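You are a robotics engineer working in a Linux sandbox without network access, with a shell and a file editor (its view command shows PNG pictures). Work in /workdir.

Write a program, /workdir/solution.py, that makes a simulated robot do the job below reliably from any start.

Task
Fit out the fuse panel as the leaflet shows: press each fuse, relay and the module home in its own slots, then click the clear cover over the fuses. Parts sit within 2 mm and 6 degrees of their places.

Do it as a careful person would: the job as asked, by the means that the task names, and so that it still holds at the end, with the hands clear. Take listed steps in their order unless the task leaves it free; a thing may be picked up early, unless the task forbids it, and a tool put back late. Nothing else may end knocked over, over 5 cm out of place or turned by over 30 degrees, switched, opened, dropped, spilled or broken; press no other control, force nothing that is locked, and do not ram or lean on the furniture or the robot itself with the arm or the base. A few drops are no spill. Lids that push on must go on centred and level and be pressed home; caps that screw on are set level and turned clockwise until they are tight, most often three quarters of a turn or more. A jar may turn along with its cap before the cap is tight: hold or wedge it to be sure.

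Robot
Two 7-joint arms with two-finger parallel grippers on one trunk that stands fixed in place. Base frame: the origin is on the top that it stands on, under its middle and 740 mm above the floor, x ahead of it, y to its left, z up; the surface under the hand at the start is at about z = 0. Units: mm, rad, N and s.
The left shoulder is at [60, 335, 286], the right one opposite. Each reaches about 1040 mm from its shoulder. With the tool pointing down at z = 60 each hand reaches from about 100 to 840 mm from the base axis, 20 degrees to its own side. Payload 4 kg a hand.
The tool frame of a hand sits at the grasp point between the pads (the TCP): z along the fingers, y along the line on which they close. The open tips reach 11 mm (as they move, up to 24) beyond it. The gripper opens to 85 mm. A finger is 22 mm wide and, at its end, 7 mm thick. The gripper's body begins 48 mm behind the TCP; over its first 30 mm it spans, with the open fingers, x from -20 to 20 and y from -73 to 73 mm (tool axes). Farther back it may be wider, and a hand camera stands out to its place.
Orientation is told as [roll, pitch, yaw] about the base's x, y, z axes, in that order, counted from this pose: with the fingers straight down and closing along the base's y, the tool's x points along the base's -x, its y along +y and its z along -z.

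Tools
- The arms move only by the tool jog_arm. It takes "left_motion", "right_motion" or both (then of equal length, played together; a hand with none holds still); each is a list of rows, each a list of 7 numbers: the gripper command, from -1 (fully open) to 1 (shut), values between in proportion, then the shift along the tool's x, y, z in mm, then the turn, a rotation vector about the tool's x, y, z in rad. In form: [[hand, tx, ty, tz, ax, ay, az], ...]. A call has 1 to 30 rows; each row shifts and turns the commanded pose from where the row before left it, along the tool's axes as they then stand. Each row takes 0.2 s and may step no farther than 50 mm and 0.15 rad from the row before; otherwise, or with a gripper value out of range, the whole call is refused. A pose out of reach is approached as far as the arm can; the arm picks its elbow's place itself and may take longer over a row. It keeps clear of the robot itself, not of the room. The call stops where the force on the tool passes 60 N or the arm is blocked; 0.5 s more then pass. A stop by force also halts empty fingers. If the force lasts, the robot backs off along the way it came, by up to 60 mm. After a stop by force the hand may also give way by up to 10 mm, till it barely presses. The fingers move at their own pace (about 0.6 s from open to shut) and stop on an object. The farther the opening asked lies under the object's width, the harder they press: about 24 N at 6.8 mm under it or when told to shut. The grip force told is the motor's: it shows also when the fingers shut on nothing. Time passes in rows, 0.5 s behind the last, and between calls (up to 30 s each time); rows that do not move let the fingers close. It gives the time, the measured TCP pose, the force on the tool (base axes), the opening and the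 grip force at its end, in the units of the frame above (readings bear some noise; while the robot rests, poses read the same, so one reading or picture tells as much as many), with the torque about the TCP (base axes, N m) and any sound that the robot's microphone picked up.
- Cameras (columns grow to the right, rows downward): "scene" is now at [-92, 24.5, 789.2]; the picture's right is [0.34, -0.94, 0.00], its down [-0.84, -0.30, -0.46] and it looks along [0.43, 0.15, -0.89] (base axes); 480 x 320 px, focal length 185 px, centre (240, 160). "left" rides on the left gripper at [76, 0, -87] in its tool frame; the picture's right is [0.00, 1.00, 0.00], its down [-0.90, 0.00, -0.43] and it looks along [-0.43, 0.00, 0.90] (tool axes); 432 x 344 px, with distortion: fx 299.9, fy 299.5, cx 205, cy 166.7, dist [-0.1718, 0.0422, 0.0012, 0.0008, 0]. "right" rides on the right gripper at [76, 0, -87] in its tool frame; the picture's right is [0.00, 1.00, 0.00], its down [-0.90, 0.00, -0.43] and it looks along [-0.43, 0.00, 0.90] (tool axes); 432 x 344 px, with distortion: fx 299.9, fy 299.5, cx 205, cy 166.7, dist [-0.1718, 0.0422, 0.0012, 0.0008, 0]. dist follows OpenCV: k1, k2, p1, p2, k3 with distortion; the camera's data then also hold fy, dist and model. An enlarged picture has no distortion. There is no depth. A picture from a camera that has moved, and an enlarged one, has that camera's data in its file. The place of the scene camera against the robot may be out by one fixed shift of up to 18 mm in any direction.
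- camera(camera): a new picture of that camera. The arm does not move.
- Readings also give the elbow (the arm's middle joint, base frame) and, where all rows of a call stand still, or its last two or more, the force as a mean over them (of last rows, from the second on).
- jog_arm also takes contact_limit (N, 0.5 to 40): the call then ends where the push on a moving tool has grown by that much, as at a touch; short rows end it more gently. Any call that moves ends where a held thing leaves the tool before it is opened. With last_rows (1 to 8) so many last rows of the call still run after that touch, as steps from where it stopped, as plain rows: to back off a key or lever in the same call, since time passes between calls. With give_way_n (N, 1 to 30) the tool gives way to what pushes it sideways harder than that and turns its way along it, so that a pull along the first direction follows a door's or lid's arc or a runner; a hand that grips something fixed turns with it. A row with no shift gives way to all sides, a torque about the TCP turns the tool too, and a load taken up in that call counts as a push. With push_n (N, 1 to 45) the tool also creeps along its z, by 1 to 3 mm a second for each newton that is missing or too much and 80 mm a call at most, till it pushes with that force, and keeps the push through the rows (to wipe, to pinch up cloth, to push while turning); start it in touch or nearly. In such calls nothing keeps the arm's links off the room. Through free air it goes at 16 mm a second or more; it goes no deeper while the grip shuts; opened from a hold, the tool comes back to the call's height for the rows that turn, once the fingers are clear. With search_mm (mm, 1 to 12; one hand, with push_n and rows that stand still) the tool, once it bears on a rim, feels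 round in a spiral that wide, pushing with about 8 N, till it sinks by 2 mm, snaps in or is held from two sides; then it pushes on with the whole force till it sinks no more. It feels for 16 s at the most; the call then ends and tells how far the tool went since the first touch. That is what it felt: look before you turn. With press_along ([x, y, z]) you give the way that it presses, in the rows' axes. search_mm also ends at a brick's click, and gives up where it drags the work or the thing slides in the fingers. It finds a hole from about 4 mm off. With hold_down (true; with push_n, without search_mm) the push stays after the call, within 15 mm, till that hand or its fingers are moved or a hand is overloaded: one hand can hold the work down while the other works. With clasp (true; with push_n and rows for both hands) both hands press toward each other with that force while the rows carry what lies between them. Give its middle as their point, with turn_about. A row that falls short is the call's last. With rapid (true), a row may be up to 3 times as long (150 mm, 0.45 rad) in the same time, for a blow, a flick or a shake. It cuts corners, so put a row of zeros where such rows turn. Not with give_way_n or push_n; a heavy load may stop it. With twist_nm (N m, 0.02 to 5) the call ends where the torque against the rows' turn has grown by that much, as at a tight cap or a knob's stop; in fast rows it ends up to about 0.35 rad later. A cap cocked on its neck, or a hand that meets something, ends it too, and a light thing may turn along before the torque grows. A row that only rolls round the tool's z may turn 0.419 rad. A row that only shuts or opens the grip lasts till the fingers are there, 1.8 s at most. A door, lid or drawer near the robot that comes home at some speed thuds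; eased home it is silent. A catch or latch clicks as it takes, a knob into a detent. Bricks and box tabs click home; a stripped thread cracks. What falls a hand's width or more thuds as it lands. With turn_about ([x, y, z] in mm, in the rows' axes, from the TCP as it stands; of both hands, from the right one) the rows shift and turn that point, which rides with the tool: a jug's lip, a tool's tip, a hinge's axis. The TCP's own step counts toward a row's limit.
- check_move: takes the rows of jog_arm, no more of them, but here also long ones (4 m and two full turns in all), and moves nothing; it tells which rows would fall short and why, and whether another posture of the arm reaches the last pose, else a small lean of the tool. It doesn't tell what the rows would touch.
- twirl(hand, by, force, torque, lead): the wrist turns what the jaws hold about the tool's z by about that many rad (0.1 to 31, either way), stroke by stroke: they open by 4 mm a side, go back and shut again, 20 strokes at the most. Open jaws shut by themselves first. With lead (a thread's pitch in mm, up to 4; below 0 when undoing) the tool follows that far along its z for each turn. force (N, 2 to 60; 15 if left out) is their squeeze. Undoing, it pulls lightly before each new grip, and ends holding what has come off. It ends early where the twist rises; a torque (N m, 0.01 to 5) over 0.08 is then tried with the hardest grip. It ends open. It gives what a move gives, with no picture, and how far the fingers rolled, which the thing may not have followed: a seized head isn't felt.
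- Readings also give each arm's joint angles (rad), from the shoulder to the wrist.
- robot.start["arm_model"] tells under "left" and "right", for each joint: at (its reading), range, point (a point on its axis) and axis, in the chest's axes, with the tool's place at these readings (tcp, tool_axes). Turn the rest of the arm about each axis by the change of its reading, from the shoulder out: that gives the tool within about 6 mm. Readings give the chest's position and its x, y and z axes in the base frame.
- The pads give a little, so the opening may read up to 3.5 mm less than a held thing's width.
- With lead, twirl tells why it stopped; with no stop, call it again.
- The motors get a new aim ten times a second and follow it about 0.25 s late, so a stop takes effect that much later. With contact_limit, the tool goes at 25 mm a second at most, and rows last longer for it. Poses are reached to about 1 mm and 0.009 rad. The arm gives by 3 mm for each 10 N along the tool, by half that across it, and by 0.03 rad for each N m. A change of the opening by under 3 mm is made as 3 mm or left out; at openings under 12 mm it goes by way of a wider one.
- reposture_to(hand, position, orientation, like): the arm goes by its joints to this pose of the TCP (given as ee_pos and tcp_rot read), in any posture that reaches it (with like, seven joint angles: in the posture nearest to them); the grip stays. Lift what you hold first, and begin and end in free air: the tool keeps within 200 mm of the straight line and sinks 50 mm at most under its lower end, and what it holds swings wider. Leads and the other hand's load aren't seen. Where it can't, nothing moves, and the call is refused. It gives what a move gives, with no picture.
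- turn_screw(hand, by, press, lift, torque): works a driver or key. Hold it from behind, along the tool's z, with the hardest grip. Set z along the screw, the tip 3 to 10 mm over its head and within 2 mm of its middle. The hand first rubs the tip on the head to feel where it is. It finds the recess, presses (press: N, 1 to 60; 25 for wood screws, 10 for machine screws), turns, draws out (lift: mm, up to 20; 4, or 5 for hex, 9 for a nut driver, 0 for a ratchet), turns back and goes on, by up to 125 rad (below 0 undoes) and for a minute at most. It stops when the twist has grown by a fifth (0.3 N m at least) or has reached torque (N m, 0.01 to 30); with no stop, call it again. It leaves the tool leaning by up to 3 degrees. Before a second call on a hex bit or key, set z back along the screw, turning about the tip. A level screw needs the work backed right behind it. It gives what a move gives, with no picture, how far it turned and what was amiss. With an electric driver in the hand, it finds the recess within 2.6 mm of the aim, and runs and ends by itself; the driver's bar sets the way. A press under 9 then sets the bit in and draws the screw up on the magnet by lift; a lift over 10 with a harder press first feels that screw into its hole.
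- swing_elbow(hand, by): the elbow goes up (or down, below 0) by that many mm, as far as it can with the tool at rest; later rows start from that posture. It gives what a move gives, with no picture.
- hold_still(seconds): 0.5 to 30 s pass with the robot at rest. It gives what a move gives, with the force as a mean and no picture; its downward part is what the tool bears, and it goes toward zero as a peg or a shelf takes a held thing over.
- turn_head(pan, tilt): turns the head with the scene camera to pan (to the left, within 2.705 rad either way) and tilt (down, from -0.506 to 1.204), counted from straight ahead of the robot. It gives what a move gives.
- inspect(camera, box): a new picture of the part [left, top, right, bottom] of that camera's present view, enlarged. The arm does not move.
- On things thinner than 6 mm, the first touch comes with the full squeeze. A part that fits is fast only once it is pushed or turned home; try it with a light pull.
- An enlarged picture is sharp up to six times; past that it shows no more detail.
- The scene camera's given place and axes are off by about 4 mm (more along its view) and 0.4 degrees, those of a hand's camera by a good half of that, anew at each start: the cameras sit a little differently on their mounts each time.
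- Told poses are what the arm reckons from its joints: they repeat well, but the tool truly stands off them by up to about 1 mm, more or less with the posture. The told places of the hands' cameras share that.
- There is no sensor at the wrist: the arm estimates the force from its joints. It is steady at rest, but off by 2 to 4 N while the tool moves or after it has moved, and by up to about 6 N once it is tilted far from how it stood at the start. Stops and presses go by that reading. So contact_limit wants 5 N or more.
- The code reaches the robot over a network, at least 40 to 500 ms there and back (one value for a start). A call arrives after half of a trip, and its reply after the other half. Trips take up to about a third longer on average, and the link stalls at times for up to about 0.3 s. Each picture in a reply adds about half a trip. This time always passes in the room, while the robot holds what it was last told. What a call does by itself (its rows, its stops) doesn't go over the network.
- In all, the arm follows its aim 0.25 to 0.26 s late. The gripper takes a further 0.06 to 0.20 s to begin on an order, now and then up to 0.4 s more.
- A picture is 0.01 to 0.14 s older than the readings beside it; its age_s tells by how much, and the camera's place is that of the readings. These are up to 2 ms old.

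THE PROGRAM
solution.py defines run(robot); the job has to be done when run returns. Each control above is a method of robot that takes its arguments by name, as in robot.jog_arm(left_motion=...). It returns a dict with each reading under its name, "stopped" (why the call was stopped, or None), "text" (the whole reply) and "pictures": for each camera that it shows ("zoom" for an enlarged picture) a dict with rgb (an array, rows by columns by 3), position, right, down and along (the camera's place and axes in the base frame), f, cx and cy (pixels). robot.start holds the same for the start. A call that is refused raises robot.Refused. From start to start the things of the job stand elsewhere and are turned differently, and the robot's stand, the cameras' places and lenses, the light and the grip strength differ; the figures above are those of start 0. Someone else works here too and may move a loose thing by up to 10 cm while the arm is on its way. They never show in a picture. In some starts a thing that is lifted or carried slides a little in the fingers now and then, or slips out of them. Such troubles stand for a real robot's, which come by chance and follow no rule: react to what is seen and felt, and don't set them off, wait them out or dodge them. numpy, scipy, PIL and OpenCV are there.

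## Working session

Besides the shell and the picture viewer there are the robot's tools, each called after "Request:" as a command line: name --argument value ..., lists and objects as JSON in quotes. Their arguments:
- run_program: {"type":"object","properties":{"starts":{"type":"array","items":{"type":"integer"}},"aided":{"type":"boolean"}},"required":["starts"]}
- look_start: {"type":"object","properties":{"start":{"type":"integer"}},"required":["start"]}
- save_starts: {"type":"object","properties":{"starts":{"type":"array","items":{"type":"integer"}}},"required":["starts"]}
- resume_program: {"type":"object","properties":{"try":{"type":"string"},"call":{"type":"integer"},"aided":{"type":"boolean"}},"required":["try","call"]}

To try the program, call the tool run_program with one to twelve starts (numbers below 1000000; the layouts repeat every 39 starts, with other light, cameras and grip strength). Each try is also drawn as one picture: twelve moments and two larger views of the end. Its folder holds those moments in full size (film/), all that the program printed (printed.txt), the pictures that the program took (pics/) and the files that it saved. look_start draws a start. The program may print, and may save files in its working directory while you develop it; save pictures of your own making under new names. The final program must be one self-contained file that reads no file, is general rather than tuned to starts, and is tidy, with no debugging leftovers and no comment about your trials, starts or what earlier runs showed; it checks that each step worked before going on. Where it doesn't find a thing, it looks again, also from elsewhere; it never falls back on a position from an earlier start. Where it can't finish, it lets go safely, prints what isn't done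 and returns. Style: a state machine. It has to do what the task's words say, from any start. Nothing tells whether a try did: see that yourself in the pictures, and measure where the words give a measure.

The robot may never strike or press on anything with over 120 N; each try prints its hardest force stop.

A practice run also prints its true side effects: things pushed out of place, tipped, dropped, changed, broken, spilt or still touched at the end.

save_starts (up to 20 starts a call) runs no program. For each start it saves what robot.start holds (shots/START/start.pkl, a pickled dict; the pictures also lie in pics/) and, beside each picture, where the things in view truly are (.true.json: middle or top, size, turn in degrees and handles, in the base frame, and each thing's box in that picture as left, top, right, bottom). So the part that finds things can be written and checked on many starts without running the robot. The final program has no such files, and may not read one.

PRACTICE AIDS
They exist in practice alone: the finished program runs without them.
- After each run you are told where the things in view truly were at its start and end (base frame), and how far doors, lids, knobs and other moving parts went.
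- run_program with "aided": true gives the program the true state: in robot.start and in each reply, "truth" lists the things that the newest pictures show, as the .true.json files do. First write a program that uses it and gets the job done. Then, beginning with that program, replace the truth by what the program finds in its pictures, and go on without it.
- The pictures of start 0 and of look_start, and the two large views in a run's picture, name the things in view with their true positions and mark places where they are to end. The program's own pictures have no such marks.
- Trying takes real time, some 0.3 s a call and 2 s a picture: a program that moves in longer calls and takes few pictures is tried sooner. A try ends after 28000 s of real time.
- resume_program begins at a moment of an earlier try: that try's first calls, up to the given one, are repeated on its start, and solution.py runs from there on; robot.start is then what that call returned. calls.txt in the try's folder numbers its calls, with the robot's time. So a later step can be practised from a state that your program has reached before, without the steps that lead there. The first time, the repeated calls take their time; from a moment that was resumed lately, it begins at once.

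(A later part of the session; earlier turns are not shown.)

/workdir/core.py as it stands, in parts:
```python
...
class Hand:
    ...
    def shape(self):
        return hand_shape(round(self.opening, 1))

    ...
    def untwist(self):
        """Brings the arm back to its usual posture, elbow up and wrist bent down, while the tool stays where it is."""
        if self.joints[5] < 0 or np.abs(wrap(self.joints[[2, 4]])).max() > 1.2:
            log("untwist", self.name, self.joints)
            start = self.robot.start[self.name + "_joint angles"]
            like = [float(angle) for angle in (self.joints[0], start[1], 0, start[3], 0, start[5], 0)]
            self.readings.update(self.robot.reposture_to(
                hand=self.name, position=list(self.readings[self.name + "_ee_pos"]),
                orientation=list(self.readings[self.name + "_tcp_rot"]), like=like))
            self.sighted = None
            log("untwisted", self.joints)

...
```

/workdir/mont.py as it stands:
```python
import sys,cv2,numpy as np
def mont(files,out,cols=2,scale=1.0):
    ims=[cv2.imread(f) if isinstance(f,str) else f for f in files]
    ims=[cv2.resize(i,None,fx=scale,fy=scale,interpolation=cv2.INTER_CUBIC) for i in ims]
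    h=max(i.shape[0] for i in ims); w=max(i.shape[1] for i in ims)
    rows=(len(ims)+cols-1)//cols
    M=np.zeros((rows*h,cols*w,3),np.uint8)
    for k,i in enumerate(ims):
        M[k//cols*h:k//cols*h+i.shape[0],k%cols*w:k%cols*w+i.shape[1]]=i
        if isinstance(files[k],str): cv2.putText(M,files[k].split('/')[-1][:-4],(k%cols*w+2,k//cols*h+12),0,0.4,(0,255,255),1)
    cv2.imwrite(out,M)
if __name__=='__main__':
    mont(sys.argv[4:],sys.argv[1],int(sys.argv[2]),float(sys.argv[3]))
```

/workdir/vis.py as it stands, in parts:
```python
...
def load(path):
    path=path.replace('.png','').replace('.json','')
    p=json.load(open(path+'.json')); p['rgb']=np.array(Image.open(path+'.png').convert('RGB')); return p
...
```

View /workdir/runs/080_start598/film.png

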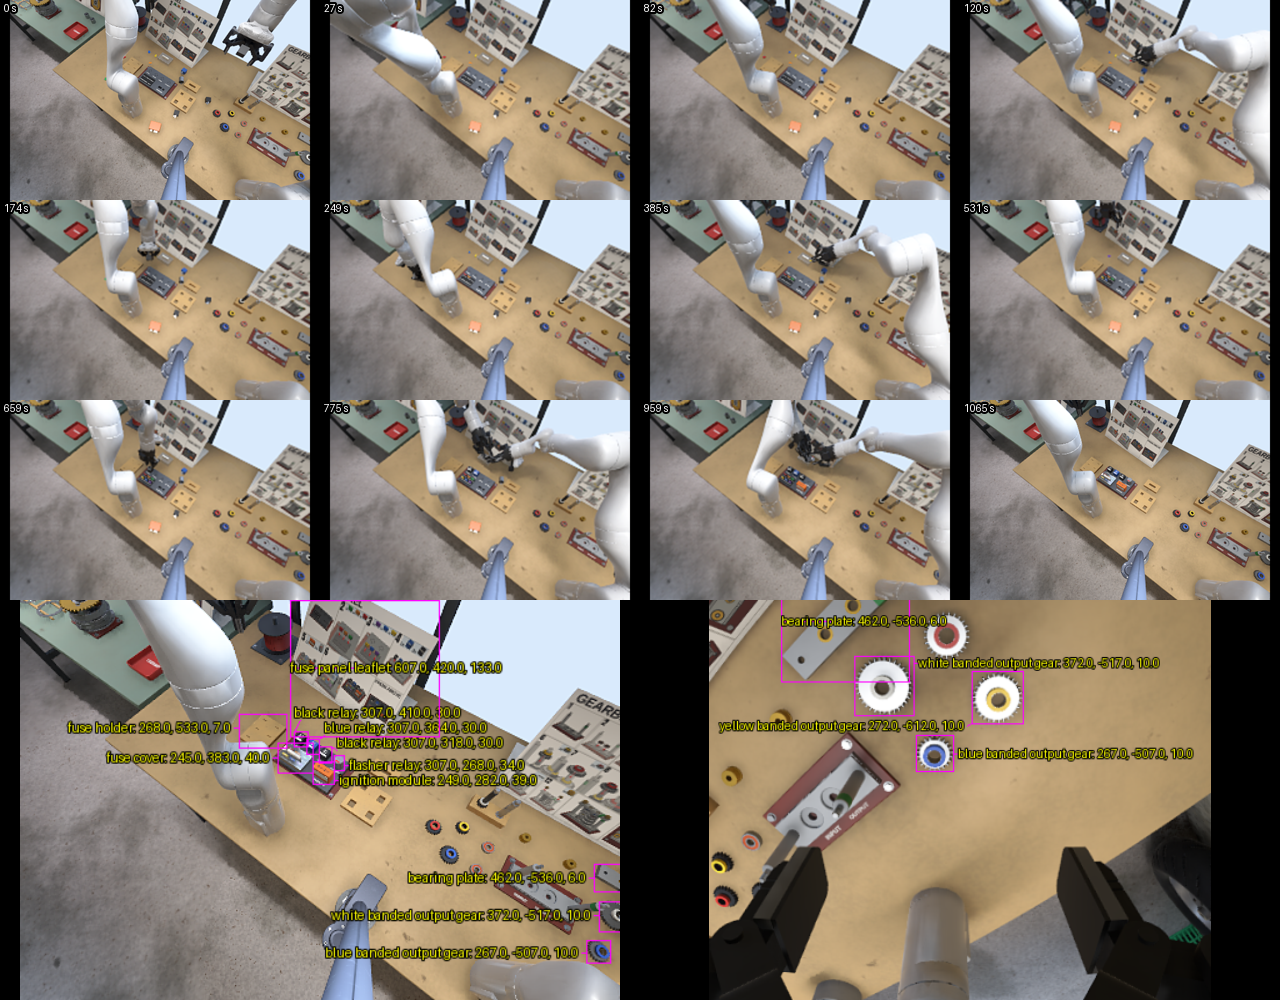

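```bash
cd /workdir && cat > blockview.py <<'EOF'
import sys,glob,re,json,numpy as np,cv2
from mont import mont
run=sys.argv[1]; starts=sys.argv[2:]
ims=[]
for s in starts:
    d=f'runs/{run}_start{s}'
    js=sorted([p for p in glob.glob(d+'/pics/*.json') if 'true' not in p],key=lambda p:int(re.findall(r'/(\d+)_',p)[-1]))
    c=json.load(open(js[-1]))
    r,dn,al=(np.array(c[k]) for k in('right','down','along'))
    x=-0.90*dn-0.43*al; z=-0.43*dn+0.90*al
    tcp=np.array(c['position'])-76*x+87*z
    mid=np.array([tcp[0],tcp[1],28.0])
    got=[]
    for p in js[::-1][5:]:
        if 'scene' in p: continue
        c=json.load(open(p)); im=cv2.imread(p[:-5]+'.png')
        v=mid-np.array(c['position']); dep=v@np.array(c['along'])
        if dep<40 or dep>420: continue
        f=c.get('f',c.get('fx'))
        u=c['cx']+f*(v@np.array(c['right']))/dep; w=c['cy']+f*(v@np.array(c['down']))/dep
        m=f*22/dep
        if not(m<u<im.shape[1]-m and m<w<im.shape[0]-m): continue
        h=int(f*60/dep)
        t=cv2.getRectSubPix(im,(2*h,2*h),(float(u),float(w)))
        t=cv2.resize(t,(240,240),interpolation=cv2.INTER_CUBIC)
        cv2.putText(t,s+' #'+re.findall(r'/(\d+)_',p)[-1],(4,16),0,0.5,(0,255,255),1)
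        got.append(t)
        if len(got)==6: break
    while len(got)<6: got.append(np.zeros((240,240,3),np.uint8))
    ims+=got
mont(ims,'v/a.png',6,1.0)
EOF
python blockview.py 080 594 598 600 604 && cp v/a.png v/a1.png; python blockview.py 080 607 610 614 617 && cp v/a.png v/a2.png
```

```text
(no output)
```

View /workdir/v/a1.png

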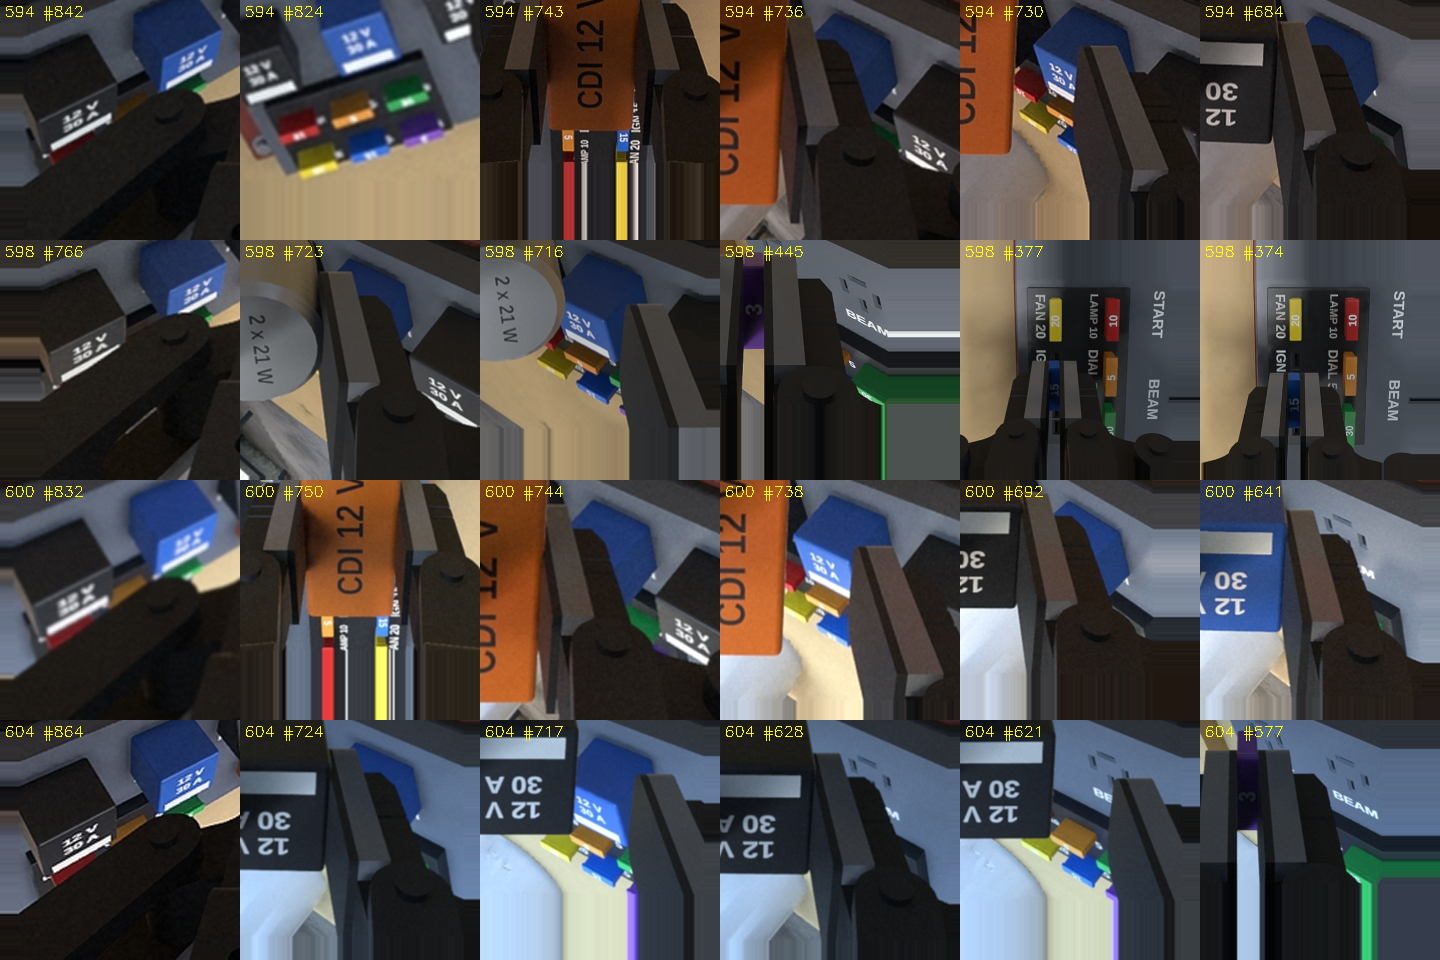

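View /workdir/v/a2.png

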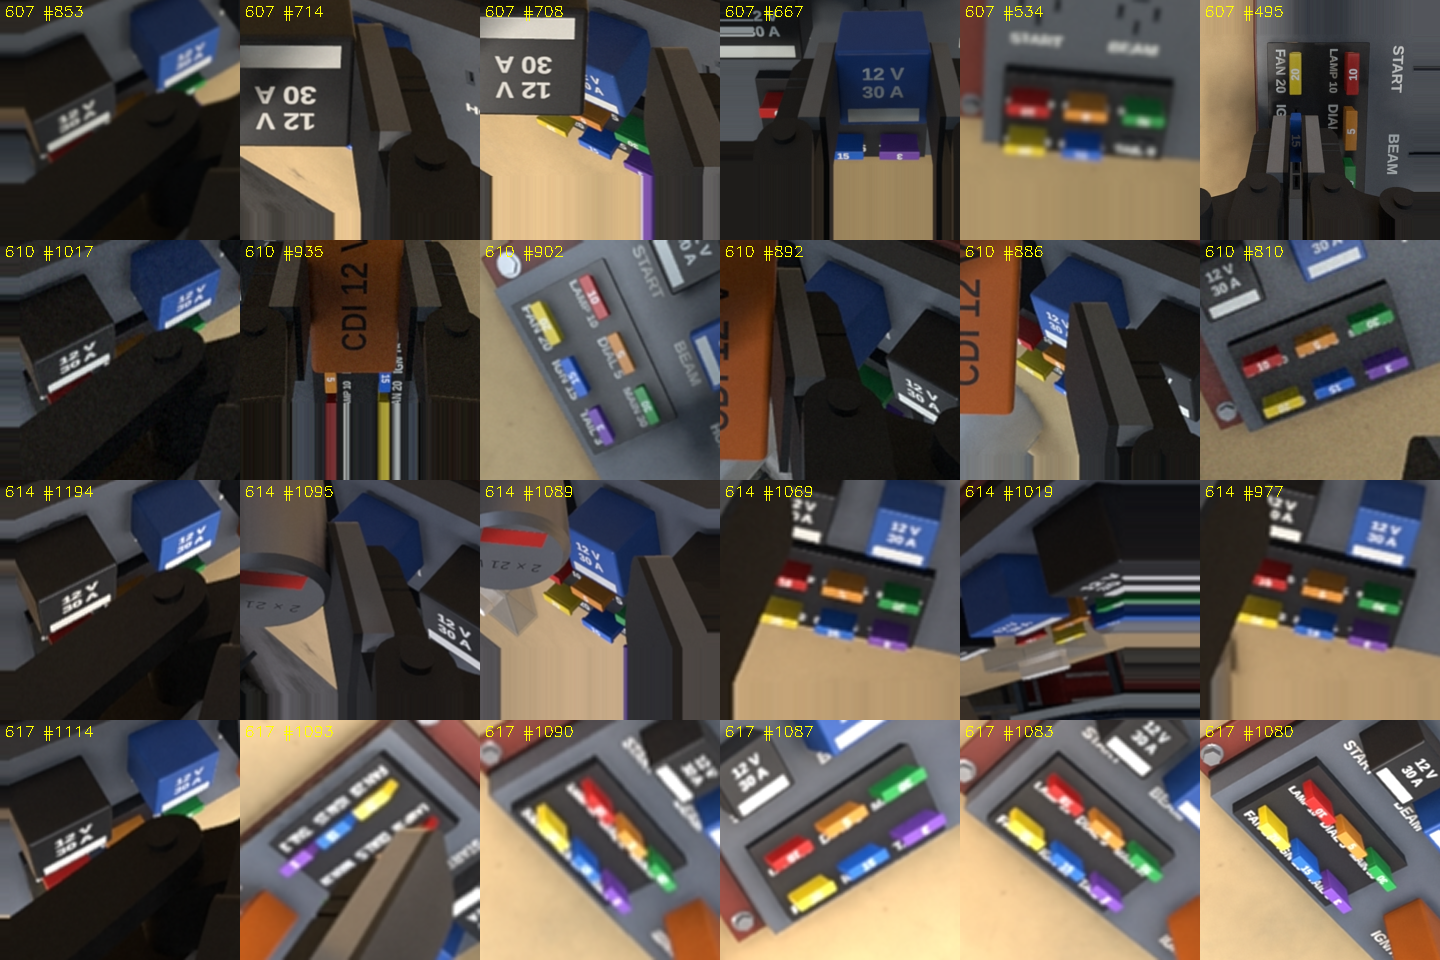

